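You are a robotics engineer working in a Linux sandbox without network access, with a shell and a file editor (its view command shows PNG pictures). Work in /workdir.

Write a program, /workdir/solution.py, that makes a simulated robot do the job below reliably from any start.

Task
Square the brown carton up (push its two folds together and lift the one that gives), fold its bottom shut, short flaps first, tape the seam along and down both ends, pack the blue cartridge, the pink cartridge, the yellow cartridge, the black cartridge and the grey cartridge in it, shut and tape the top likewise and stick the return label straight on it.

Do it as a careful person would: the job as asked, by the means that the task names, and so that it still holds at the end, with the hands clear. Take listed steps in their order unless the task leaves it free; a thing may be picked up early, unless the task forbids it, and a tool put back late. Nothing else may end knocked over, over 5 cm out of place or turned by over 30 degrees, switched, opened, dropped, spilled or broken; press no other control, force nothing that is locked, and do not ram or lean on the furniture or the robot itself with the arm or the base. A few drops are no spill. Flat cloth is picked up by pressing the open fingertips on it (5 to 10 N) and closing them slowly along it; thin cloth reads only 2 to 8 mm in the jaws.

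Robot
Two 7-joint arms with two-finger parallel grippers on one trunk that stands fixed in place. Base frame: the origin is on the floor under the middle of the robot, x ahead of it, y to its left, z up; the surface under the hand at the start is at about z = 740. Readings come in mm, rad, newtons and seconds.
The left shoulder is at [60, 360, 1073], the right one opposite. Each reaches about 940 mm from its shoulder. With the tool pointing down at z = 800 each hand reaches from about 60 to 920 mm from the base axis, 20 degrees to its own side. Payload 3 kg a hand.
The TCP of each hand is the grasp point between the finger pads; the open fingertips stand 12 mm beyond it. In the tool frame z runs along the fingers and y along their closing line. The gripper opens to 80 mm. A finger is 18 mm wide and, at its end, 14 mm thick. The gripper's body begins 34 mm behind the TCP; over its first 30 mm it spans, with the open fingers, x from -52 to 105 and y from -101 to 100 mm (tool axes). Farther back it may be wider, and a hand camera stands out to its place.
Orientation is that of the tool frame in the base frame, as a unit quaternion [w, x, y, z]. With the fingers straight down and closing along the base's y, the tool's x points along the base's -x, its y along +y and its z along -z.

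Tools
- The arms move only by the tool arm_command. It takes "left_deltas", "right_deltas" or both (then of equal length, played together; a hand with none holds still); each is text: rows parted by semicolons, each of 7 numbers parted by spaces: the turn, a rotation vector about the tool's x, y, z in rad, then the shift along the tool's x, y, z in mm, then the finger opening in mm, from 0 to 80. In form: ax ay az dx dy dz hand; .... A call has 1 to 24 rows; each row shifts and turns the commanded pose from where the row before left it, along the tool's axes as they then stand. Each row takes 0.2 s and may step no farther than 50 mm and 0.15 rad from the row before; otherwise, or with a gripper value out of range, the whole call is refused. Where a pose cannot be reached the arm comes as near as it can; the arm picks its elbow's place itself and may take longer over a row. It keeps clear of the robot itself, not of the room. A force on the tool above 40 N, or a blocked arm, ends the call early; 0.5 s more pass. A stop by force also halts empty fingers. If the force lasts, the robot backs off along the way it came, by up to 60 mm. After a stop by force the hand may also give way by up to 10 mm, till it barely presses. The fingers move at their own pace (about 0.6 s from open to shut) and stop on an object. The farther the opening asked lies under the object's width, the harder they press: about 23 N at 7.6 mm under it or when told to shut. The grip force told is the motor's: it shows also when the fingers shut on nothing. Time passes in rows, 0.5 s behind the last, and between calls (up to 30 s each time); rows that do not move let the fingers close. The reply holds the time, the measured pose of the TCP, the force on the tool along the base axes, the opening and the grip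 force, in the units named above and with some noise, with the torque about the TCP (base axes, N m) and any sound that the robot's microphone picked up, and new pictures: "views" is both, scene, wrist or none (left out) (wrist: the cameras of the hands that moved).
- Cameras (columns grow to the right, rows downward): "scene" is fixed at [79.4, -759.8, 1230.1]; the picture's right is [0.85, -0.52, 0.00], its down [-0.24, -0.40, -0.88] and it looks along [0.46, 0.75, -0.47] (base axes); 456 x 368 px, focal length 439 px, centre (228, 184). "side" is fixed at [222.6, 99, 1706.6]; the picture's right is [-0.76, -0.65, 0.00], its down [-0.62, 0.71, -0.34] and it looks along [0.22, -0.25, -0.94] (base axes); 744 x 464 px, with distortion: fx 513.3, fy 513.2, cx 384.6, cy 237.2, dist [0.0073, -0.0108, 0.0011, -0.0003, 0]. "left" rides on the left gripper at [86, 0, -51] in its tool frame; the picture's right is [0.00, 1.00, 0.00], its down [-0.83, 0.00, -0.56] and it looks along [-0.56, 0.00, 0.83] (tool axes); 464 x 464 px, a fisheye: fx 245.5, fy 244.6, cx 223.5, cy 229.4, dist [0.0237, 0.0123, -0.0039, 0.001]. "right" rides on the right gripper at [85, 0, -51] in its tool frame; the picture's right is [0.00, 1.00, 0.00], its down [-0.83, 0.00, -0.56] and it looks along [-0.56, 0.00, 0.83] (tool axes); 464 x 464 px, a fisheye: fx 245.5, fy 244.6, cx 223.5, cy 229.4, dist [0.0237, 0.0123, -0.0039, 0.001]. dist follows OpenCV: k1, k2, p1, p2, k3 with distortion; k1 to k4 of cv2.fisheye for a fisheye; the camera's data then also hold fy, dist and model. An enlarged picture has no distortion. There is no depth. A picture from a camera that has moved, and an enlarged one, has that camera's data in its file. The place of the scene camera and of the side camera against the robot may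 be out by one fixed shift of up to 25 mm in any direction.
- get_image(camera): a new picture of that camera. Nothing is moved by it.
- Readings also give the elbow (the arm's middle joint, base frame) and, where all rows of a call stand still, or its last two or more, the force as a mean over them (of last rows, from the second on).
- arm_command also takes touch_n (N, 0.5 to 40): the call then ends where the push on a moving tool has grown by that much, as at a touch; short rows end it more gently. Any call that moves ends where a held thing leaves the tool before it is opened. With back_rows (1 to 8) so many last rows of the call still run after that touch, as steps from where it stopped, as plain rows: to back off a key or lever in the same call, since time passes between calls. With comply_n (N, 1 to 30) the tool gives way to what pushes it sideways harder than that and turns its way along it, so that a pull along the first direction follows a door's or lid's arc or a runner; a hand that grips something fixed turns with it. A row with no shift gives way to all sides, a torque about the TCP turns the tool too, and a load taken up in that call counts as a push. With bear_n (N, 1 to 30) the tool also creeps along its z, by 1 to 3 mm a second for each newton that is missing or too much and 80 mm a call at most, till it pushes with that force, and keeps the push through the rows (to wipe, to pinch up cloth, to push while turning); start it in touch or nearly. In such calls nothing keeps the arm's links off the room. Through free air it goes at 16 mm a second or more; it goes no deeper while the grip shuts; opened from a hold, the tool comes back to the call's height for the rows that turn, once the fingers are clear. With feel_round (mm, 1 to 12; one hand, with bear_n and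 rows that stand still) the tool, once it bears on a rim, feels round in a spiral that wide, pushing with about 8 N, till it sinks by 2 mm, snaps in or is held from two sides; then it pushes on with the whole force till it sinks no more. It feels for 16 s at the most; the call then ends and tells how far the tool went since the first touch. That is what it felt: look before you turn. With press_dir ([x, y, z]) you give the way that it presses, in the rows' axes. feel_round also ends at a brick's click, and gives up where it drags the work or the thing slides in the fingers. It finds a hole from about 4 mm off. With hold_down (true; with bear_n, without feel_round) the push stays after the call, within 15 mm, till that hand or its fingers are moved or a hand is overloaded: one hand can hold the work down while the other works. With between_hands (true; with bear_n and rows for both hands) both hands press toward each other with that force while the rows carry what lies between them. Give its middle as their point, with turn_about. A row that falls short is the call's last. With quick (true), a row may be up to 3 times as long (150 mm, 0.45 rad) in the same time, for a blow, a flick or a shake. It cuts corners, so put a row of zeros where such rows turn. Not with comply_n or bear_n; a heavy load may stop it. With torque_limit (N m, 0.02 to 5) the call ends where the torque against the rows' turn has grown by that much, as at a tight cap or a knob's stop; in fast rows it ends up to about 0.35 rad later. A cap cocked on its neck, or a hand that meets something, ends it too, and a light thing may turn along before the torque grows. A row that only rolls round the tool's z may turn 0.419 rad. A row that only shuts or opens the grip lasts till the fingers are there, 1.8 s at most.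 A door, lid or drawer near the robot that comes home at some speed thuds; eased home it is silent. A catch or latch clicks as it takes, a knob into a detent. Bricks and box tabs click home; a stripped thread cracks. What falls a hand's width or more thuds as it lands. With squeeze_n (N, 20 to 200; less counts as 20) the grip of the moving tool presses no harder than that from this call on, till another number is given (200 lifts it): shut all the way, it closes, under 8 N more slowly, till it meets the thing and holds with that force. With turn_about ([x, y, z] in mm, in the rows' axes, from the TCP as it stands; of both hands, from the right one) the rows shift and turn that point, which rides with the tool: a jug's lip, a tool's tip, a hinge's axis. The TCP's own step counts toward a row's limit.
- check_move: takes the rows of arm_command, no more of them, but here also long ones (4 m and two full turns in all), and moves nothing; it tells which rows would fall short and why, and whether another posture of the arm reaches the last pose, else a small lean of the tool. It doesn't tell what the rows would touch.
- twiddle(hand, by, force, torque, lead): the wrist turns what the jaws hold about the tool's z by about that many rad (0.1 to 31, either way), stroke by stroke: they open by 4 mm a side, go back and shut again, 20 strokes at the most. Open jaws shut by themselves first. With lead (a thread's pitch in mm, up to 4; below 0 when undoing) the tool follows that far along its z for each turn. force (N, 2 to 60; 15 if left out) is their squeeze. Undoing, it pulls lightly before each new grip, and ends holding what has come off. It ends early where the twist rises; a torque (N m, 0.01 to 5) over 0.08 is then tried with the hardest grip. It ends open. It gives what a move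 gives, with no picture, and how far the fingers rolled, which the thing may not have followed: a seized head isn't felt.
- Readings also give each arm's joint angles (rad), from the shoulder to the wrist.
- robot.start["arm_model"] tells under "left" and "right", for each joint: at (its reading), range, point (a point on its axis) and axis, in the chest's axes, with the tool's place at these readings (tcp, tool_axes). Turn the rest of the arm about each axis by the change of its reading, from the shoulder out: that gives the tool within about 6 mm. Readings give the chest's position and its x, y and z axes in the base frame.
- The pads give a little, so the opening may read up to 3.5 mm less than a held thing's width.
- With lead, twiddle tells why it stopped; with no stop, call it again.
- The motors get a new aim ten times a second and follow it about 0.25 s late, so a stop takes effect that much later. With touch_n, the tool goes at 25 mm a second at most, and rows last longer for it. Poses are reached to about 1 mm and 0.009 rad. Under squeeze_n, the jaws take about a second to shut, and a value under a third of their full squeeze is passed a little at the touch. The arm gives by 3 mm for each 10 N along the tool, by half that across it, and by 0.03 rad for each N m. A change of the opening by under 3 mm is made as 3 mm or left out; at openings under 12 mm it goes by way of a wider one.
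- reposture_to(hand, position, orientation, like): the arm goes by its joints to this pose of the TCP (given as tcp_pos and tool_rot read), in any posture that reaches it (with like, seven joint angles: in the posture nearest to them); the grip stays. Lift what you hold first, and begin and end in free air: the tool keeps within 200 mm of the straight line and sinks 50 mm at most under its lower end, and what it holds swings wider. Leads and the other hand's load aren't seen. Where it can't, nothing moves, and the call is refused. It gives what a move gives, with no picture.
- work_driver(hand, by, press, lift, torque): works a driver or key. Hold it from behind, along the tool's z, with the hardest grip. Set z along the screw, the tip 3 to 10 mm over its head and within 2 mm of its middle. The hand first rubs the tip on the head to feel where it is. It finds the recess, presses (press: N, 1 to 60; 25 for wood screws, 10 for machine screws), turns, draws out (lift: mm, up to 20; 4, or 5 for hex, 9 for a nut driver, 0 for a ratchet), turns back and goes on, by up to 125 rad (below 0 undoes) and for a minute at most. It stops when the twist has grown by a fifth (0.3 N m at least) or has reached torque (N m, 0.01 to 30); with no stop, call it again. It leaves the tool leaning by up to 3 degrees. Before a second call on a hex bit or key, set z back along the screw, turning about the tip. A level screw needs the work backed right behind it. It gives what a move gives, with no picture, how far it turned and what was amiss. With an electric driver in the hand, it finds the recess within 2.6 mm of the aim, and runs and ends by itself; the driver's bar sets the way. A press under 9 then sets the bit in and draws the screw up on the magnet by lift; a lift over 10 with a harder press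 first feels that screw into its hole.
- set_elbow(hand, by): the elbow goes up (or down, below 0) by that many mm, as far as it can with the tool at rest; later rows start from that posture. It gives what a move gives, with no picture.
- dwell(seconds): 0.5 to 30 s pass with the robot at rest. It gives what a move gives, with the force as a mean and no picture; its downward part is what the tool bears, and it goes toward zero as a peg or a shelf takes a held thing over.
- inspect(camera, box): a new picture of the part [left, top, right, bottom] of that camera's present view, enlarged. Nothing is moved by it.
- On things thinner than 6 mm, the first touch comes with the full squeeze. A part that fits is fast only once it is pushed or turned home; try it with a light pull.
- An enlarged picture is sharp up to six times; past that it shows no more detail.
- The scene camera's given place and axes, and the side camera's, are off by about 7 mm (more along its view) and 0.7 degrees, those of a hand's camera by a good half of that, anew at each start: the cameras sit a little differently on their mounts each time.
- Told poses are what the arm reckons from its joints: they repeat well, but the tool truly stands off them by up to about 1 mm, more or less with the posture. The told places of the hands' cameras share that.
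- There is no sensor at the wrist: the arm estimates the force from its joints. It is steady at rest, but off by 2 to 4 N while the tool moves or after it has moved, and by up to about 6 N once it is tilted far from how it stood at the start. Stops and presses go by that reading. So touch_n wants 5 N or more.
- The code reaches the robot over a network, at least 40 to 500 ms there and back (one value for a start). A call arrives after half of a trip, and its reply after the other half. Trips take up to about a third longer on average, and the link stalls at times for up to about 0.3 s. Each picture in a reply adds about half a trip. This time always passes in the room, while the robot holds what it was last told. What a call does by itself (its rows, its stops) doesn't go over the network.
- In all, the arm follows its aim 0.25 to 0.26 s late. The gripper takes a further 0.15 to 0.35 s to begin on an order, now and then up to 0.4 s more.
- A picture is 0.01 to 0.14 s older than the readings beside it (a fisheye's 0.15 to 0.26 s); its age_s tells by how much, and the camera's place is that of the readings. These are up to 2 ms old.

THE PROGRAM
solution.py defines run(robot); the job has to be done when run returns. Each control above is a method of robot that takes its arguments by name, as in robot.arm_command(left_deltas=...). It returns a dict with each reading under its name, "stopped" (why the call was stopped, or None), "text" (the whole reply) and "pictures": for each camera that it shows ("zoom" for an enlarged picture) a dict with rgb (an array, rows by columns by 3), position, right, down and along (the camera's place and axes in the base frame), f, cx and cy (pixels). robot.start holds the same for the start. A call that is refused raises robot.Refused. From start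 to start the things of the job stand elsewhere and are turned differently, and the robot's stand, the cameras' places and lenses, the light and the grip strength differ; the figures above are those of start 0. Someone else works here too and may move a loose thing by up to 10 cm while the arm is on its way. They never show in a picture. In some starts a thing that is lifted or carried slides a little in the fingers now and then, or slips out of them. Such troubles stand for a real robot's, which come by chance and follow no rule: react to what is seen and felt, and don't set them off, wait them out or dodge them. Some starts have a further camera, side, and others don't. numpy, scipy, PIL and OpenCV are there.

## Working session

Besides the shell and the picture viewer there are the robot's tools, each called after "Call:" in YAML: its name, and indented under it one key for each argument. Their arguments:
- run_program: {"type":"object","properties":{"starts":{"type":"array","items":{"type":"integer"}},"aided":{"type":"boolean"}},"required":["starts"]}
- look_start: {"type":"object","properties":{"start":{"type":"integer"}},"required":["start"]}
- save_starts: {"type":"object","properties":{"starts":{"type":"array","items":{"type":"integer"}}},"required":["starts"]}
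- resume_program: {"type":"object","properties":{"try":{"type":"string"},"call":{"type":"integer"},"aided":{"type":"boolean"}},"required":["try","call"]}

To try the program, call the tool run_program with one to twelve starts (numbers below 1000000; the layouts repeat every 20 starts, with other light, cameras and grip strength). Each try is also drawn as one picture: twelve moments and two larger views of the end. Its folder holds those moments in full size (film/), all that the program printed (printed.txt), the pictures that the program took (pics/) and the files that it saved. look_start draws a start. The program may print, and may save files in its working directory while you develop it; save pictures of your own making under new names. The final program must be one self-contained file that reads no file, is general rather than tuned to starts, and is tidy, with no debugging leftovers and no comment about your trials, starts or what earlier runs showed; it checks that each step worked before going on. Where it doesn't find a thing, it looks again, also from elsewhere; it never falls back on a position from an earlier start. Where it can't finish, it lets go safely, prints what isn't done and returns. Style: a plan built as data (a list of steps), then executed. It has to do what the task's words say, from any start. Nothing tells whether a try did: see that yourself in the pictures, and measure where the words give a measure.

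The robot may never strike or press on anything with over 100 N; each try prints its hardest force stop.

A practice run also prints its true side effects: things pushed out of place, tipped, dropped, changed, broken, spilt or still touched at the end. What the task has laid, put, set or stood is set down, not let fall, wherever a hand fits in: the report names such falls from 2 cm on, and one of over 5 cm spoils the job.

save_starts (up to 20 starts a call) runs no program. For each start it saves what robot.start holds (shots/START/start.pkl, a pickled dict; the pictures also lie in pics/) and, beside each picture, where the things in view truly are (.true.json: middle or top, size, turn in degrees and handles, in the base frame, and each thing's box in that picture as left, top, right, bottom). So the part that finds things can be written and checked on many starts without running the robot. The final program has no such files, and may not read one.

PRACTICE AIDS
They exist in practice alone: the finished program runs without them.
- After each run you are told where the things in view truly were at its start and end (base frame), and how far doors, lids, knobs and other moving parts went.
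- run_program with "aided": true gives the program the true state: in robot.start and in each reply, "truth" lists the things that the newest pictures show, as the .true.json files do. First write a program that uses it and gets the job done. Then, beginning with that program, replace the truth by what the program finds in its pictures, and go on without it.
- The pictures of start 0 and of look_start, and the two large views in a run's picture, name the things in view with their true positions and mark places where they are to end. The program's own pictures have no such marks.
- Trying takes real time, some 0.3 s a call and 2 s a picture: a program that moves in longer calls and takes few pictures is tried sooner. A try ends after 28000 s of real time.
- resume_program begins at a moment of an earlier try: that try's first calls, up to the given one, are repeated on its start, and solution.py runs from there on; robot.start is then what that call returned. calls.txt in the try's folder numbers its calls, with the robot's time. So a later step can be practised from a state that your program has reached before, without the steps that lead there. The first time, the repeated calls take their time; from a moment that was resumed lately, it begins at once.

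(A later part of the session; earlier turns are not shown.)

View /workdir/v/m.png

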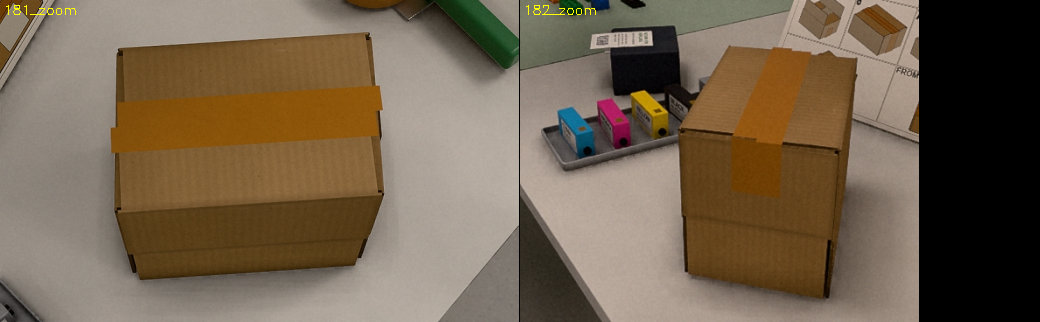

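```bash
cd /workdir; ls; wc -l src/*; cat src/a_base.py src/b_arms.py
```

```text
bev.py
bik.py
build.py
kin.py
last.sh
lib0.py
lz.sh
mont.py
o1.py
off.py
old
pics
runs
shots
solution.py
src
start0
sv.py
tri.py
v
x1.py
  145 src/a_base.py
  181 src/b_arms.py
  140 src/d_poses.py
  225 src/e_job.py
   16 src/t_truth.py
   69 src/z_dev.py
  776 total
"""Square up a flat carton, tape its bottom, pack five cartridges, tape its top and label it.

Lengths are in mm, angles in degrees and forces in N, all in the robot's base frame.
"""
import itertools
from collections import namedtuple

import cv2
import numpy as np
from scipy.optimize import least_squares
from scipy.spatial.transform import Rotation

# ------------------------------------------------------------------ sizes

TABLE = 740.0
SAFE = TABLE + 330                  # a hand at this height clears everything on the table
LENGTH, WIDTH, DEPTH = 220.0, 150.0, 102.0      # the carton between its creases
CARD, FLAP = 3.5, 75.0              # thickness of the card, length of a flap
RIM_INVERTED = TABLE + FLAP + DEPTH     # creases of the upper long flaps, bottom up
RIM_UPRIGHT = TABLE + CARD + DEPTH      # the same, standing on its shut bottom
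SHORT_DROP = 4.0                    # the short flaps are creased this much lower
CARTRIDGE = np.array([88.0, 24.0, 40.0])
LABEL = np.array([100.0, 64.0])
TIP = 12.0                          # the fingertips stand this far beyond the TCP
FINGER = 14.0                       # thickness of a fingertip
HANDS = ('left', 'right')
SIDE = {'left': -1, 'right': 1}
X, Y, Z = np.eye(3)


class Trouble(Exception):
    """A step did not work."""


def require(condition, complaint):
    if not condition:
        raise Trouble(complaint)


# ------------------------------------------------------------------ geometry

def sin(angle):
    return np.sin(np.radians(angle))


def cos(angle):
    return np.cos(np.radians(angle))


def wrap(angle, period=360):
    return (angle + period / 2) % period - period / 2


def unit(vector):
    return np.asarray(vector, float) / np.linalg.norm(vector)


def heading(yaw):
    return np.array([cos(yaw), sin(yaw), 0.0])


def yaw_of(vector):
    return np.degrees(np.arctan2(vector[1], vector[0]))


def turn(axis, angle):
    return Rotation.from_rotvec(unit(axis) * np.radians(angle)).as_matrix()


def rotation_vector(matrix):
    return Rotation.from_matrix(matrix).as_rotvec()


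def axes(z, x):
    """Orientation with the given z axis and its x axis as near to x as can be."""
    z = unit(z)
    y = unit(np.cross(z, x))
    return np.column_stack([np.cross(y, z), y, z])


def leaning(toward, tilt, x):
    """Orientation of a hand that points down and leans its wrist toward a direction."""
    return axes(-Z * cos(tilt) - toward * sin(tilt), x)


def sweep(start, end, step):
    return np.linspace(start, end, int(np.ceil(abs(end - start) / step)) + 1)


class Place(namedtuple('Place', 'x y yaw')):
    """A place on the table with its axes: u along the yaw and w to the left of it."""

    @property
    def u(self):
        return heading(self.yaw)

    @property
    def w(self):
        return heading(self.yaw + 90)

    def at(self, u=0.0, w=0.0, z=0.0):
        return np.array([self.x, self.y, z]) + self.u * u + self.w * w

    def shifted(self, u=0.0, w=0.0, yaw=0.0):
        return Place(*self.at(u, w)[:2], self.yaw + yaw)

    def toward(self, other, share):
        return Place(*(a + (b - a) * share for a, b in zip(self, other)))

    def distance(self, other):
        return np.hypot(self.x - other.x, self.y - other.y)


class Pose(namedtuple('Pose', 'p R grip')):
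    """Position, orientation and opening of a hand."""

    def moved(self, shift):
        return self._replace(p=self.p + shift)

    def raised(self, height):
        return self.moved(Z * max(0.0, height - self.p[2]))

    def opened(self, grip):
        return self._replace(grip=grip)

    def point(self, local):
        return self.p + self.R @ local


def pose_with(local, point, R, grip):
    """The pose that puts a point given in the tool frame on a point in the room."""
    return Pose(point - R @ np.asarray(local, float), R, grip)


def tips_on(point, R, grip, normal):
    """The pose in which both fingertips touch a surface with their edges on both sides of a point."""
    edge = -8 * np.clip(normal @ R[:, 0] / 0.15, -1, 1)
    return pose_with((edge, 0, TIP - 1), point, R, grip)


def by_hand(pairs):
    """Turn a list of {hand: pose} into {hand: list of poses}."""
    return {hand: [pair[hand] for pair in pairs] for hand in pairs[0]}


# ------------------------------------------------------------------ arms

class Kinematics:
    """Chooses postures of one arm that stay away from its joint limits."""

    def __init__(self, model, chest):
        self.rest = np.array(model['at'])
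        self.points = np.array(model['point']) + chest
        self.axes = np.array([unit(axis) for axis in model['axis']])
        self.tcp = np.array(model['tcp']) + chest
        self.tool = np.array(model['tool_axes']).T
        self.low, self.high = np.array(model['range']).T
        self.skew = np.array([np.cross(np.eye(3), axis) for axis in self.axes])

    def forward(self, q):
        """Tool position and orientation, joint points and joint axes for a stack of postures."""
        angle = (q - self.rest)[..., None, None]
        turns = np.eye(3) + np.sin(angle) * self.skew + (1 - np.cos(angle)) * (self.skew @ self.skew)
        R, shift, points, directions = np.tile(np.eye(3), (len(q), 1, 1)), np.zeros((len(q), 3)), [], []
        for i, point in enumerate(self.points):
            points.append(R @ point + shift)
            directions.append(R @ self.axes[i])
            R = R @ turns[:, i]
            shift = points[-1] - R @ point
        return R @ self.tcp + shift, R @ self.tool, np.stack(points, 1), np.stack(directions, 1)

    def strain(self, q):
        """How awkward the postures are, and the gradient of that."""
        near = np.maximum(0, 0.6 - (q - self.low)) - np.maximum(0, 0.6 - (self.high - q))
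        gradient = -6 * near
        gradient[:, 2] += 0.4 * q[:, 2]
        return 3 * (near ** 2).sum(1) + 0.2 * q[:, 2] ** 2, gradient

    def solve(self, pose, q, rounds):
        for k in range(rounds):
            p, R, points, directions = self.forward(q)
            error = np.c_[(pose.p - p) / 300, rotation_vector(pose.R @ R.transpose(0, 2, 1))]
            Jt = np.concatenate([np.cross(directions, p[:, None] - points) / 300, directions], 2)
            J = Jt.transpose(0, 2, 1)
            inverse = Jt @ np.linalg.inv(J @ Jt + 1e-3 * np.eye(6))
            step = inverse @ error[..., None]
            if k < rounds - 4:
                step -= 0.25 * (np.eye(7) - inverse @ J) @ self.strain(q)[1][..., None]
            step = step[..., 0]
            step *= np.minimum(1, 0.4 / (np.abs(step).max(1, keepdims=True) + 1e-9))
            q = np.clip(q + step, self.low + 0.02, self.high - 0.02)
        return q, self.strain(q)[0] + 100 * np.linalg.norm(error, axis=1)

    def posture(self, poses):
        """The best posture in which to begin a path, and the worst strain along the path."""
        wrist = poses[0].point(-200 * Z) - self.points[0]
        swing = np.arctan2(wrist[1], wrist[0]) * self.axes[0, 2]
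        seeds = [[swing, 0.3, 0, 2, bend, 1.2, roll] for bend in (-1.3, 0, 1.3) for roll in (-2.6, -0.8, 1.0)]
        first, worst = self.solve(poses[0], np.array(seeds), 40)
        q = first
        for pose in poses[1:]:
            q, strain = self.solve(pose, q, 16)
            worst = np.maximum(worst, strain)
        return first[worst.argmin()], worst.min()


class Arms:
    """Moves the hands through poses and keeps track of what they were told."""

    def __init__(self, robot):
        self.robot = robot
        self.reading = robot.start
        chest = np.array(robot.start['chest position'], float)
        self.kinematics = {hand: Kinematics(robot.start['arm_model'][hand], chest) for hand in HANDS}
        self.aim = {hand: self.pose(hand) for hand in HANDS}

    def pose(self, hand):
        quaternion = np.roll(self.reading[hand + '_tool_rot'], -1)
        return Pose(np.array(self.reading[hand + '_tcp_pos'], float),
                    Rotation.from_quat(quaternion).as_matrix(), self.width(hand))

    def width(self, hand):
        return float(np.clip(self.reading[hand + '_grip_width'], 0, 80))

    def force(self, hand):
        return np.array(self.reading[hand + '_wrist_force'], float)

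    def shoulder(self, hand):
        return self.kinematics[hand].points[0]

    def strain(self, **paths):
        return max(self.kinematics[hand].posture(path)[1] for hand, path in paths.items())

    def rows(self, paths, step, swing):
        """Cut the paths into rows of equal count for all hands."""
        rows = {hand: [] for hand in paths}
        now = {hand: self.aim[hand] for hand in paths}
        for goals in zip(*paths.values()):
            goals = dict(zip(paths, goals))
            turns = {hand: rotation_vector(now[hand].R.T @ goals[hand].R) for hand in paths}
            count = int(np.ceil(max(max(np.linalg.norm(goals[hand].p - now[hand].p) / step,
                                        np.linalg.norm(turns[hand]) / swing, 1) for hand in paths)))
            for hand, goal in goals.items():
                R, part = now[hand].R, turns[hand] / count
                for _ in range(count):
                    rows[hand].append([*part, *R.T @ (goal.p - now[hand].p) / count, goal.grip])
                    R = R @ Rotation.from_rotvec(part).as_matrix()
            now = goals
        return rows

    def move(self, step=40, swing=0.14, hold=0, touch=None, **paths):
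        """Move one hand or both through poses. With touch, tell whether they met something."""
        paths = {hand: [path] if isinstance(path, Pose) else list(path) for hand, path in paths.items()}
        rows = self.rows(paths, step, swing)
        for hand, path in paths.items():
            rows[hand] += [[0] * 6 + [path[-1].grip]] * hold
        options = {'touch_n': touch} if touch else {}
        for i in range(0, len(rows[hand]), 24):
            text = {hand + '_deltas': ';'.join(' '.join('%.5f' % v for v in row) for row in rows[hand][i:i + 24])
                    for hand in paths}
            self.reading = self.robot.arm_command(views='none', **text, **options)
            if self.reading['stopped']:
                for hand in HANDS:
                    grip = rows[hand][i][-1] if hand in paths else self.aim[hand].grip
                    self.aim[hand] = self.pose(hand).opened(grip)
                require(touch and 'as much as was asked' in self.reading['stopped'], self.reading['stopped'])
                return True
        for hand, path in paths.items():
            self.aim[hand] = path[-1]
        for hand in paths:
            self.check_arrival(hand)
        return False

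    def check_arrival(self, hand):
        pose, aim = self.pose(hand), self.aim[hand]
        give = np.linalg.norm(self.force(hand))
        if (np.linalg.norm(pose.p - aim.p) > 6 + 0.5 * give
                or np.linalg.norm(rotation_vector(pose.R.T @ aim.R)) > 0.08 + 0.003 * give):
            self.aim[hand] = pose.opened(aim.grip)
            raise Trouble('the %s hand fell short of its pose' % hand)

    def shift(self, shift, *hands, **options):
        return self.move(**{hand: self.aim[hand].moved(shift) for hand in hands}, **options)

    def wait(self, seconds):
        self.reading = self.robot.dwell(seconds=seconds)

    def grip(self, hand, opening):
        self.move(**{hand: self.aim[hand].opened(opening)}, hold=4)
        return self.width(hand)

    def rise(self, *hands, height=SAFE):
        low = {hand: self.aim[hand].raised(height) for hand in hands if self.aim[hand].p[2] < height - 1}
        if low:
            self.move(**low)

    def swing_to(self, hand, pose, then=()):
        """Go through free air to a pose, in a posture that suits the poses that follow."""
        posture, _ = self.kinematics[hand].posture([pose, *then])
        quaternion = np.roll(Rotation.from_matrix(pose.R).as_quat(), 1)
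        grip = self.aim[hand].grip
        self.reading = self.robot.reposture_to(hand=hand, position=pose.p.tolist(),
                                               orientation=quaternion.tolist(), like=posture.tolist())
        if self.reading['stopped']:
            self.aim[hand] = self.pose(hand).opened(grip)
            raise Trouble(self.reading['stopped'])
        self.aim[hand] = pose.opened(grip)
        self.check_arrival(hand)

    def park(self, *hands):
        self.rise(*hands)
        for hand in hands:
            home = Pose(self.shoulder(hand) * [1, 1.15, 0] + [400, 0, SAFE + 20], axes(-Z, -X), 80)
            if np.linalg.norm(self.aim[hand].p - home.p) > 1:
                self.swing_to(hand, home)

    def approach(self, height=SAFE, **paths):
        """Bring the hands over the beginnings of their paths and down onto them."""
        self.rise(*paths, height=height)
        if len(paths) > 1:
            self.park('right')
        for hand, path in paths.items():
            self.swing_to(hand, path[0].raised(height), path[::max(1, len(path) // 8)] + path[-1:])
        self.move(**{hand: path[0] for hand, path in paths.items()}, step=25)
```

```bash
cd /workdir; cat src/d_poses.py
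```

```text
# ------------------------------------------------------------------ where the hands go

def pressing_flat(flat, lift):
    """Fingertips of both hands on top of the flat carton."""
    return {hand: pose_with(TIP * Z, flat.at(100 * side, 0, TABLE + 11.3 + 1.3 * side + lift),
                            axes(-Z, side * flat.u), 60) for hand, side in SIDE.items()}


def fold_line(angle):
    """Where along the flat carton its rising fold is kept while it opens."""
    return (LENGTH + WIDTH) / 2 + np.interp(angle, [35, 60], [0, 20])


def backstop(flat, angle, squeeze):
    """The left hand against the fold that stays on the table."""
    tilt = np.interp(angle, [48, 85], [0, 33])
    u = fold_line(angle) - LENGTH - WIDTH * cos(angle) + squeeze
    return pose_with((-9, 0, TIP), flat.at(u, 0, TABLE + 2 + 18 * sin(tilt)), leaning(-flat.u, tilt, -flat.u), 50)


def between_folds(flat, angle, squeeze):
    """Both hands against the two folds of the carton, which is opened to an angle."""
    fold = flat.at(fold_line(angle) - squeeze / 2, 0, TABLE + 9 + WIDTH * sin(angle))
    return {'left': backstop(flat, angle, squeeze / 2), 'right': pose_with((-9, 0, 0), fold, axes(-Z, flat.u), 50)}


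def astride_fold(flat, crease, angle, press, grip=16):
    """The right fingers astride the raised fold, whose wall is hinged at u = crease."""
    steep = np.interp(angle, [25, 55], [72, 60])
    inset = 16 / sin(steep) if angle < steep else 16 * (sin(steep) + cos(steep) * cos(angle) / sin(angle))
    u = crease + (WIDTH - press) * cos(angle) + CARD * sin(angle) - inset
    roof = flat.at(u, 0, TABLE + 2 * CARD + (WIDTH - press) * sin(angle))
    return pose_with((0, grip / 2, TIP), roof, leaning(flat.u, 90 - steep, -flat.w), grip)


def standing_up(tube, angle, goal, hand, skew):
    """A pinch on the upper bottom flap of the lying carton, and the way that stands it up at goal."""
    side = SIDE[hand]
    ahead = tube.w * cos(skew) - side * tube.u * sin(skew)
    flap = tube.at(WIDTH * cos(angle) + 50 * side, 10 - DEPTH / 2 - FLAP, TABLE + 1.5 * CARD + WIDTH * sin(angle))
    pinch = Pose(flap, axes(ahead, side * tube.u), 0)
    middle = tube.shifted(WIDTH / 2 * cos(angle))
    path = []
    for share in np.linspace(0, 1, 13):
        place, pitch = middle.toward(goal, share), 90 * share
        R = turn(Z, place.yaw - tube.yaw) @ turn(tube.u, -pitch)
        height = TABLE + 15 + (CARD + WIDTH / 2) * cos(pitch) + (DEPTH / 2 + FLAP) * sin(pitch)
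        offset = pinch.p - middle.at(z=TABLE + CARD + WIDTH / 2)
        path.append(Pose(place.at(z=height) + R @ offset, R @ pinch.R, 0))
    return pinch, path


def on_flap(hinge, inward, x, angle, reach, tilt, grip, face=1, gap=0):
    """The inner fingertip on the outer (face 1) or inner (face -1) side of a flap that leans inward by angle."""
    R = leaning(-inward, tilt, x)
    inner = np.sign(R[:, 1] @ inward)
    along = inward * sin(angle) + Z * cos(angle)
    normal = face * (Z * sin(angle) - inward * cos(angle))
    if face > 0 and angle < -tilt:
        edge = hinge + along * FLAP + normal * CARD / 2 - inward * gap
        return pose_with((0, inner * (grip / 2 + FINGER), TIP - 15), edge, R, grip)
    clear = (CARD if face > 0 else 0) + FINGER / 2 * abs(R[:, 1] @ normal) + gap
    return pose_with((0, inner * (grip + FINGER) / 2, TIP), hinge + along * reach + normal * clear, R, grip)


def on_short_flaps(box, rim, shear, angle, gap=0):
    across = box.w * sin(shear) + box.u * cos(shear)
    reach, tilt = np.interp(angle, [90, 130], [50, 42]), np.interp(angle, [110, 152], [25, 15])
    return {hand: on_flap(box.at(side * LENGTH / 2, 0, rim - SHORT_DROP), -side * np.cross(across, Z), -across,
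                          angle, reach, tilt, 80, gap=gap) for hand, side in SIDE.items()}


def on_long_flaps(box, rim, angle, gap=0):
    reach = np.interp(angle, [-15, 20, 70], [60, 48, 40])
    tilt, grip = np.interp(angle, [-20, 15], [15, 35]), np.interp(angle, [-70, -25], [10, 80])
    return {hand: on_flap(box.at(0, side * WIDTH / 2, rim), -side * box.w, side * box.u,
                          angle, reach, tilt, grip, gap=gap) for hand, side in SIDE.items()}


def inside_long_flaps(box, rim, angle, gap=0):
    tilt, grip = np.interp(angle, [-70, -30], [15, 25]), np.interp(angle, [-90, -30], [40, 80])
    return {hand: on_flap(box.at(0, side * WIDTH / 2, rim), -side * box.w, side * box.u,
                          angle, 55, tilt, grip, face=-1, gap=gap) for hand, side in SIDE.items()}


def squeezing(box, height, gap, ends):
    """Both hands against the end walls or the long walls of the carton."""
    across, half = (box.u, LENGTH / 2) if ends else (box.w, WIDTH / 2)
    return {hand: tips_on(box.at(z=height) + side * across * (half + CARD + gap),
                          leaning(side * across, 15, side * across), 60, side * across)
            for hand, side in SIDE.items()}


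def rolling(box, height, gap, pitch, roll):
    """Both hands against the end walls, pitched down from level and rolled about the carton's length."""
    poses = {}
    for hand, side in SIDE.items():
        out = side * box.u
        R = turn(box.u, roll) @ leaning(out, 90 - pitch, out * sin(pitch) - Z * cos(pitch))
        poses[hand] = tips_on(box.at(side * (LENGTH / 2 + CARD + gap), 0, height), R, 60, out)
    return poses


def holding_down(box, rim, angle):
    """The left fingertips on the nearer long flap, clear of the seam."""
    spot = box.at(0, 22 * sin(angle) - CARD * cos(angle) - WIDTH / 2, rim + 22 * cos(angle) + CARD * sin(angle))
    return tips_on(spot, leaning(-box.w, 55, Z), 70, Z)


ROLLER = np.array([223.0, -32.0, 29.0])     # in the gun's frame: from the handle's middle, on the table
ROLLER_RADIUS = 12.0
GUN_GRASP = Pose(np.array([54.0, 0.0, 30.0]), axes(-Z, -X), 0)


def gun_lying(place, grasp, lift=0):
    """The right hand on the gun that lies on the table."""
    R = turn(Z, place.yaw)
    return Pose(place.at(z=TABLE + lift) + R @ grasp.p, R @ grasp.R, 0)


def gun_working(box, rim, grasp, along, height, lean):
    """The right hand with the gun's roller over the seam, its handle leaning ahead."""
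    R = turn(box.w, lean) @ axes(box.w, -Z)
    return Pose(box.at(along, 0, rim + CARD + height) + R @ (grasp.p - ROLLER), R @ grasp.R, 0)


PACK_PITCH = 36.0


def cartridge_pinch(place, toward):
    """A slanted pinch near one upper corner of a cartridge, so that its other end can hang low."""
    along = place.u * np.sign(place.u @ toward)
    return Pose(place.at(z=TABLE + 36) - 30 * along, leaning(-along, PACK_PITCH, along), 42)


def label_pinch(label, back, lift, grip):
    """The left fingers at the end of the label that stands out of its feeder."""
    return Pose(label.at(-46 - back, 0, TABLE + 78 + lift), leaning(-label.u, 30, -label.w), grip)
```

```bash
cd /workdir; cat src/e_job.py src/t_truth.py src/z_dev.py build.py
```

```text
# ------------------------------------------------------------------ the job

class Job:
    def __init__(self, robot):
        self.arms = Arms(robot)
        self.eyes = Eyes(robot, self.arms)
        self.rim = RIM_INVERTED
        self.shear = 90.0
        self.grasp = GUN_GRASP

    def survey(self):
        self.carton, self.gun, self.cartridges, self.label, self.spot = self.eyes.survey()

    def centre_flat(self):
        arms, flat = self.arms, self.eyes.flat(self.carton)
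        goal = self.spot._replace(yaw=-90)
        way = [pressing_flat(flat.toward(goal, share), -2.5) for share in np.linspace(0, 1, 6)]
        arms.approach(**by_hand([pressing_flat(flat, 15), *way]))
        arms.move(**way[0], step=4, hold=2)
        arms.move(**by_hand(way[1:]), step=15, swing=0.05)
        arms.move(**pressing_flat(goal, 60))
        self.carton = goal

    def square(self):
        arms, flat = self.arms, self.eyes.flat(self.carton)
        squeezes = {2: 23, 7: 23, 12: 20, 20: 14, 30: 10, 40: 7, 50: 6, 60: 5, 70: 5, 80: 5}
        opening = [between_folds(flat, angle, squeeze) for angle, squeeze in squeezes.items()]
        arms.approach(**by_hand([between_folds(flat, 2, -20), *opening]))
        arms.move(**opening[0], step=3, hold=2)
        arms.move(**opening[1], step=2, hold=1)
        arms.move(**by_hand(opening[2:]), step=6, hold=2)
        arms.move(**by_hand([between_folds(flat, angle, 0) for angle in (70, 60, 50, 40, 32, 25)]), step=10)
        arms.shift(flat.u * 8, 'right')
        self.carton = flat

    def overfold(self):
        arms, flat = self.arms, self.carton

        def crease(angle):
            return fold_line(angle) - WIDTH * cos(angle)

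        presses = {25: 0, 35: 0, 45: -0.5, 52: -0.5, 60: -0.5, 70: 0, 78: 0, 85: 0}
        rising = [{'left': backstop(flat, angle, 0), 'right': astride_fold(flat, crease(angle), angle, press)}
                  for angle, press in presses.items()]
        presses = {92: 7.5, 100: 7, 110: 6, 120: 4, 128: 2, 135: 0}
        over = [astride_fold(flat, crease(85), angle, press) for angle, press in presses.items()]
        presses = {120: 1, 110: 3, 100: 4, 90: 4, 84: 1}
        back = [astride_fold(flat, crease(85) + 10, angle, press) for angle, press in presses.items()]
        astride = astride_fold(flat, crease(25), 25, 0, 45)
        arms.approach(right=[astride.moved(Z * 50), *over])
        arms.move(right=astride, step=10)
        arms.move(right=[rising[0]['right']] * 3)
        arms.move(**by_hand(rising), step=5, hold=1)
        arms.move(right=astride_fold(flat, crease(85), 85, 7.5), step=3, hold=1)
        arms.shift(flat.u * -12, 'left', step=4)
        arms.shift(flat.u * -110 + Z * 200, 'left')
        arms.move(right=over, step=5)
        arms.wait(4)
        arms.move(right=back, step=6, hold=2)
        arms.shift(Z * 15 + flat.u * 8, 'right', step=3)
        arms.park('right')
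        self.carton = flat.shifted(crease(85) + 10 - LENGTH / 2)

    def stand_up(self):
        arms = self.arms
        tube, self.shear = self.eyes.tube(self.carton)
        pinch, way = standing_up(tube, self.shear, self.spot, 'left', 30)
        ready = pinch.moved(-45 * pinch.R[:, 2]).opened(40)
        arms.approach(left=[ready, *way])
        arms.move(left=pinch.opened(40), step=12)
        require(2 < arms.grip('left', 0) < 6, 'the flap is not between the fingers')
        arms.move(left=way, step=25, swing=0.1)
        arms.shift(Z * -20, 'left', step=3, touch=6)
        arms.grip('left', 30)
        arms.shift(Z * 30, 'left')
        arms.rise('left')
        self.carton = self.spot

    def fold_short(self):
        arms = self.arms
        box, self.shear = self.eyes.box(self.carton, self.rim)[:2]
        way = [on_short_flaps(box, self.rim, np.interp(angle, [30, 90], [self.shear, 90]), angle)
               for angle in sweep(0, 156, 8)]
        arms.approach(**by_hand([on_short_flaps(box, self.rim, self.shear, 0, gap=20), *way]))
        arms.move(**by_hand(way), step=8)
        arms.wait(6)
        arms.move(**by_hand(way[:7:-1]), step=12)
        arms.rise(*HANDS)
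        self.carton = box

    def fold_long(self):
        arms = self.arms
        box, _, _, start = self.eyes.box(self.carton, self.rim)
        way = [on_long_flaps(box, self.rim, angle) for angle in sweep(start, 92, 8)]
        arms.approach(**by_hand([on_long_flaps(box, self.rim, start, gap=15), *way]))
        arms.move(**by_hand(way), step=7, hold=2)
        arms.move(**by_hand([on_long_flaps(box, self.rim, angle) for angle in sweep(84, 25, 10)]), step=12)
        arms.rise(*HANDS)
        self.carton = box

    def taping_place(self):
        """Where the carton has to stand for the right arm to run the gun over it and down both ends."""
        place = self.spot
        offset = place.at() - self.arms.shoulder('right')
        swing = np.interp(np.hypot(*offset[:2]), [370, 430, 480, 530, 580], [125, 116, 107, 85, 65])
        return place._replace(yaw=yaw_of(offset) + swing - 270)

    def slide_to(self, goal):
        arms = self.arms
        box = self.eyes.box(self.carton, self.rim)[0]
        height = self.rim - 26
        places = [box.toward(goal, share) for share in np.linspace(0, 1, 9)]
        ways = {ends: [squeezing(place, height, -2.5, ends) for place in places] for ends in (True, False)}
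        ends = min(ways, key=lambda ends: arms.strain(**by_hand(ways[ends][::4])))
        arms.approach(**by_hand([squeezing(box, height, 18, ends), *ways[ends]]))
        arms.move(**ways[ends][0], step=5, hold=2)
        arms.move(**by_hand(ways[ends]), step=20, swing=0.1, hold=2)
        arms.move(**squeezing(goal, height, 20, ends), step=6)
        arms.rise(*HANDS)
        self.carton = goal

    def turn_for_taping(self):
        self.slide_to(self.taping_place())

    def turn_back(self):
        self.slide_to(self.spot)

    def take_gun(self):
        arms = self.arms
        arms.park('left')
        self.gun = self.eyes.gun(self.gun)
        grasp = gun_lying(self.gun, GUN_GRASP).opened(45)
        arms.approach(right=[grasp.moved(Z * 50), grasp])
        arms.move(right=grasp, step=15)
        require(17 < arms.grip('right', 0) < 26, 'the handle is not between the fingers')
        arms.shift(Z * 30, 'right', step=8)
        arms.rise('right')

    def tape(self):
        arms, rim = self.arms, self.rim
        box, _, _, start = self.eyes.box(self.carton, rim)

        def gun(along, height, lean, aside=0):
            return gun_working(box.shifted(w=aside), rim, self.grasp, along, height, lean)

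        wall = LENGTH / 2 + CARD + ROLLER_RADIUS
        first = [gun(-wall - 15, 80, -30), gun(-wall - 12, -38, -30), gun(-wall + 4, -38, -30), gun(-wall + 4, -8, -30),
                 gun(-wall - 5, -4, -30)]
        over = [gun(-wall - 5, 80, -20), gun(-104, 80, 5, WIDTH / 2 - FLAP * sin(start))]
        shutting = [gun(-104, 10 + FLAP * cos(angle), 5, WIDTH / 2 - FLAP * sin(angle)) for angle in sweep(start, 90, 8)]
        last = [gun(106, 22, 5), gun(wall + 6, 22, 65), gun(wall + 6, -6, 65), gun(wall - 2, -8, 65), gun(wall - 2, -40, 65)]
        holding = [holding_down(box, rim, angle) for angle in sweep(start, 90, 8)]
        arms.approach(left=[holding[0].moved(Z * 15), *holding])
        arms.move(left=holding + [holding[-1].moved(Z * -5)], step=4, hold=2)
        arms.swing_to('right', gun(-60, 130, 0), first + over + last)
        arms.move(right=first[:2], step=20)
        arms.move(right=first[2:], step=3, hold=1)
        arms.move(right=over, step=12)
        arms.move(right=shutting, step=5, hold=2)
        arms.move(right=gun(106, 10, 5), step=8, hold=2)
        arms.move(right=last[:3], step=10)
        arms.move(right=last[3], step=3, hold=2)
        arms.move(right=last[4], step=3, hold=2)
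        arms.move(right=[gun(wall + 4, -50, 65), gun(wall + 4, -50, 35)], step=4, swing=0.08, hold=2)
        arms.move(right=[gun(wall + 40, -50, 35), gun(wall + 40, 60, 10), gun(60, 130, 0)], step=15)
        arms.shift(Z * 30, 'left', step=10)
        arms.park('left')
        self.carton = box

    def return_gun(self):
        arms = self.arms
        home = gun_lying(self.gun, self.grasp)
        arms.approach(right=[home.moved(Z * 15), home])
        arms.move(right=home.moved(Z * -3), step=3, touch=6)
        arms.grip('right', 45)
        arms.shift(Z * 50, 'right', step=15)
        arms.rise('right')

    def flip(self):
        arms = self.arms
        box, goal = self.eyes.box(self.carton, self.rim)[0], self.spot
        low, high, down = RIM_INVERTED + CARD - 62, TABLE + 195, TABLE + 62
        options = []
        for roll in (180, -180):
            way = [rolling(box, np.interp(pitch, [0, 45], [high, low + 25]), -3, pitch, 0) for pitch in (45, 30, 15, 0)]
            way += [rolling(box.toward(goal, share), high, -3, 0, roll * share) for share in np.linspace(0, 1, 13)[1:]]
            way += [rolling(goal, np.interp(pitch, [-25, 0], [down + 25, high]), -3, pitch, roll) for pitch in (-12, -25)]
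            options.append((arms.strain(**by_hand(way[::2])), roll, way))
        _, roll, way = min(options, key=lambda option: option[0])
        arms.approach(**by_hand([rolling(box, low, 18, 45, 0), *way]))
        arms.move(**rolling(box, low, -3, 45, 0), step=5, hold=2)
        arms.move(**by_hand(way), step=20, swing=0.12, hold=2)
        arms.move(**rolling(goal, down, -3, -25, roll), step=4, hold=2)
        arms.move(**by_hand([rolling(goal, down + rise, gap, -25, roll) for rise, gap in ((0, 5), (25, 25))]), step=6)
        arms.rise(*HANDS)
        self.carton, self.rim = goal, RIM_UPRIGHT

    def spread(self):
        arms = self.arms
        box = self.eyes.box(self.carton, self.rim)[0]
        way = [inside_long_flaps(box, self.rim, angle) for angle in sweep(0, -140, 8)]
        arms.approach(**by_hand([inside_long_flaps(box, self.rim, 0, gap=18), *way]))
        arms.move(**by_hand(way), step=8)
        arms.wait(6)
        arms.move(**by_hand(way[:7:-1]), step=12)
        arms.rise(*HANDS)
        self.carton = box


PLAN = [
    ('find the things', Job.survey),
    ('slide the flat carton clear', Job.centre_flat),
    ('open the carton', Job.square),
    ('square the carton', Job.overfold),
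    ('stand the carton bottom up', Job.stand_up),
    ('fold the short bottom flaps', Job.fold_short),
    ('fold the long bottom flaps', Job.fold_long),
    ('turn the carton for taping', Job.turn_for_taping),
    ('take the tape gun', Job.take_gun),
    ('tape the bottom', Job.tape),
    ('put the tape gun back', Job.return_gun),
    ('turn the carton back', Job.turn_back),
    ('turn the carton over', Job.flip),
    ('spread the long top flaps', Job.spread),
]
class Eyes:
    def __init__(s, robot, arms): s.robot, s.arms = robot, arms
    def th(s): return dev_truth(s.robot)
    def survey(s):
        th = {t['name'].replace('brown carton ',''): t for t in s.robot.start['truth']}
        return s.flat(None), Place(421.6, -520, -10), {}, None, Place(470, -215, -105)
    def flat(s, guess):
        c = s.th()['brown carton']; return Place(*c['centre'][:2], c['yaw']).shifted(75)
    def tube(s, guess):
        t = s.th(); c = t['brown carton']; require(t['left wall']['now']>70,'flat'); return Place(*c['centre'][:2], c['yaw']), t['left wall']['now']
    def box(s, guess, rim): return true_box(s.th(), guess, rim)
    def gun(s, guess):
        g = s.th().get('green tape gun')
        return Place(*g['centre'][:2], g['yaw']).shifted(-84.7, -17) if g else guess




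# ---- dev harness
import pickle, base64, traceback, zlib
np.set_printoptions(precision=1, suppress=True, linewidth=200)
def dev_truth(robot, cams=('scene', 'side')):
    th = {}
    for c in cams:
        if c in ('side',) and not DEV.get('side', True): continue
        try: th.update({t['name'].replace('brown carton ', ''): t for t in robot.get_image(camera=c).get('truth', [])})
        except Exception: DEV['side'] = False
    return th
def true_box(t, guess, rim):
    c = t['brown carton']; k = 'bottom' if rim > 880 else 'top'
    th = (t.get('left wall') or t.get('right wall'))['now']
    yaw = guess.yaw + wrap(c['yaw'] - guess.yaw, 180); p = np.array(c['centre'], float)
    m = (p + np.array(t['back wall']['centre'])) / 2
    box = Place(m[0], m[1], yaw); b = np.array(t['back wall']['centre']) - p
    e = b * np.sign(b @ box.w); shear = np.degrees(np.arctan2(e @ box.w, e @ box.u))
    f = lambda *n: np.mean([t[x % k]['now'] for x in n if x % k in t] or [np.nan])
    return box, shear, f('left %s flap', 'right %s flap'), f('front %s flap', 'back %s flap')
def dev_state(robot):
    th = dev_truth(robot); c = th.get('brown carton', {})
    ab = lambda n: ''.join(w[0] for w in n.split())
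    print('   T', c.get('centre'), c.get('yaw'), c.get('tilt'), ' '.join('%s=%.0f' % (ab(n), t['now']) for n, t in sorted(th.items()) if 'now' in t and (n == 'left wall' or 'flap' in n and abs(t['now']) > 2)))
    return th
class Counting:
    def __init__(s, robot, n): s._r, s.n = robot, n; s.start = dict(robot.start); s.Refused = robot.Refused
    def __getattr__(s, name):
        f = getattr(s._r, name)
        def g(**k):
            s.n += 1
            r = f(**k)
            if DEV.get('v') and name in ('arm_command', 'reposture_to'):
                hs = [h for h in HANDS if h + '_deltas' in k or k.get('hand') == h]
                if DEV['v'] > 1 or max(np.linalg.norm(r[h + '_wrist_force']) for h in hs) > 6 or r['stopped']:
                    print('  ', s.n, *['%s %s F%s g%.1f' % (h[0], np.round(r[h + '_tcp_pos']).astype(int), np.round(r[h + '_wrist_force']).astype(int), r[h + '_grip_width']) for h in hs], (r['stopped'] or '')[:90])
            return r
        return g
def snapshot(job, robot):
    keep = lambda o: {k: v for k, v in vars(o).items() if k not in ('arms', 'eyes', 'robot')}
    return zlib.compress(pickle.dumps(plain((robot.n, keep(job), keep(job.eyes), job.arms.aim, {k: v for k, v in job.arms.reading.items() if k not in ('pictures', 'text', 'truth', 'arm_model')}, robot.start['arm_model']))))
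def plain(o):
    if isinstance(o, tuple) and hasattr(o, '_fields'): return ('__nt', type(o).__name__, [plain(x) for x in o])
    if isinstance(o, dict): return {k: plain(v) for k, v in o.items()}
    if isinstance(o, (list, tuple)): return type(o)(plain(x) for x in o)
    return o
def rich(o):
    if isinstance(o, tuple) and len(o) == 3 and isinstance(o[0], str) and o[0] == '__nt': return globals()[o[1]](*[rich(x) for x in o[2]])
    if isinstance(o, dict): return {k: rich(v) for k, v in o.items()}
    if isinstance(o, (list, tuple)): return type(o)(rich(x) for x in o)
    return o
def run(robot):
    robot = Counting(robot, 0); first = DEV.get('first', 0)
    if DEV.get('state'):
        robot.n, js, es, aim, reading, model = rich(pickle.loads(zlib.decompress(base64.b64decode(DEV['state']))))
        robot.start.update(reading); robot.start['arm_model'] = model; robot.start.setdefault('chest position', [0, 0, 1073.])
    job = Job(robot)
    if DEV.get('state'):
        vars(job).update(js); vars(job.eyes).update(es); job.arms.aim = aim
    for i, (name, step, *args) in list(enumerate(PLAN))[first:DEV.get('last', 99) + 1]:
        open('state_%d.bin' % i, 'wb').write(snapshot(job, robot))
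        print('#%d %s @%d' % (i, name, robot.n))
        try: step(job, *args)
        except Exception as e:
            print('FAILED', robot.n, repr(e)[:300], [(f.name, f.lineno) for f in traceback.extract_tb(e.__traceback__)][1:]); dev_state(robot); return
        if DEV.get('truth', 1): dev_state(robot)
    open('state_%d.bin' % (i + 1 if first <= DEV.get('last', 99) else first), 'wb').write(snapshot(job, robot))
    if 'extra' in globals(): extra(job, robot)
#!/usr/bin/env python3
"""build.py [truth] [from=RUN:STEP] [last=N] [v=1] [x=extra.py]"""
import sys,glob,base64,pickle,zlib
a=dict((x.split('=')+['1'])[:2] for x in sys.argv[1:])
rd=lambda n:open('/workdir/src/'+n+'.py').read()
parts=['a_base','b_arms','t_truth' if 'truth' in a else 'c_eyes','d_poses','e_job']
s=''.join(map(rd,parts))
if 'final' in a: s+=rd('f_run')
else:
    dev={k:int(a[k]) for k in('last','v','tr') if k in a}
    if 'tr' in dev: dev['truth']=dev.pop('tr')
    if 'from' in a:
        r,st=a['from'].split(':'); d=glob.glob('/workdir/runs/'+r+'*')[0]; b=open(f'{d}/state_{st}.bin','rb').read()
        dev.update(first=int(st),state=base64.b64encode(b).decode()); print('resume',d.split('/')[-1],pickle.loads(zlib.decompress(b))[0])
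    s+='\nDEV=%r\n'%dev+rd('z_dev')+(open(a['x']).read() if 'x' in a else '')
open('/workdir/solution.py','w').write(s); compile(s,'s','exec')
```

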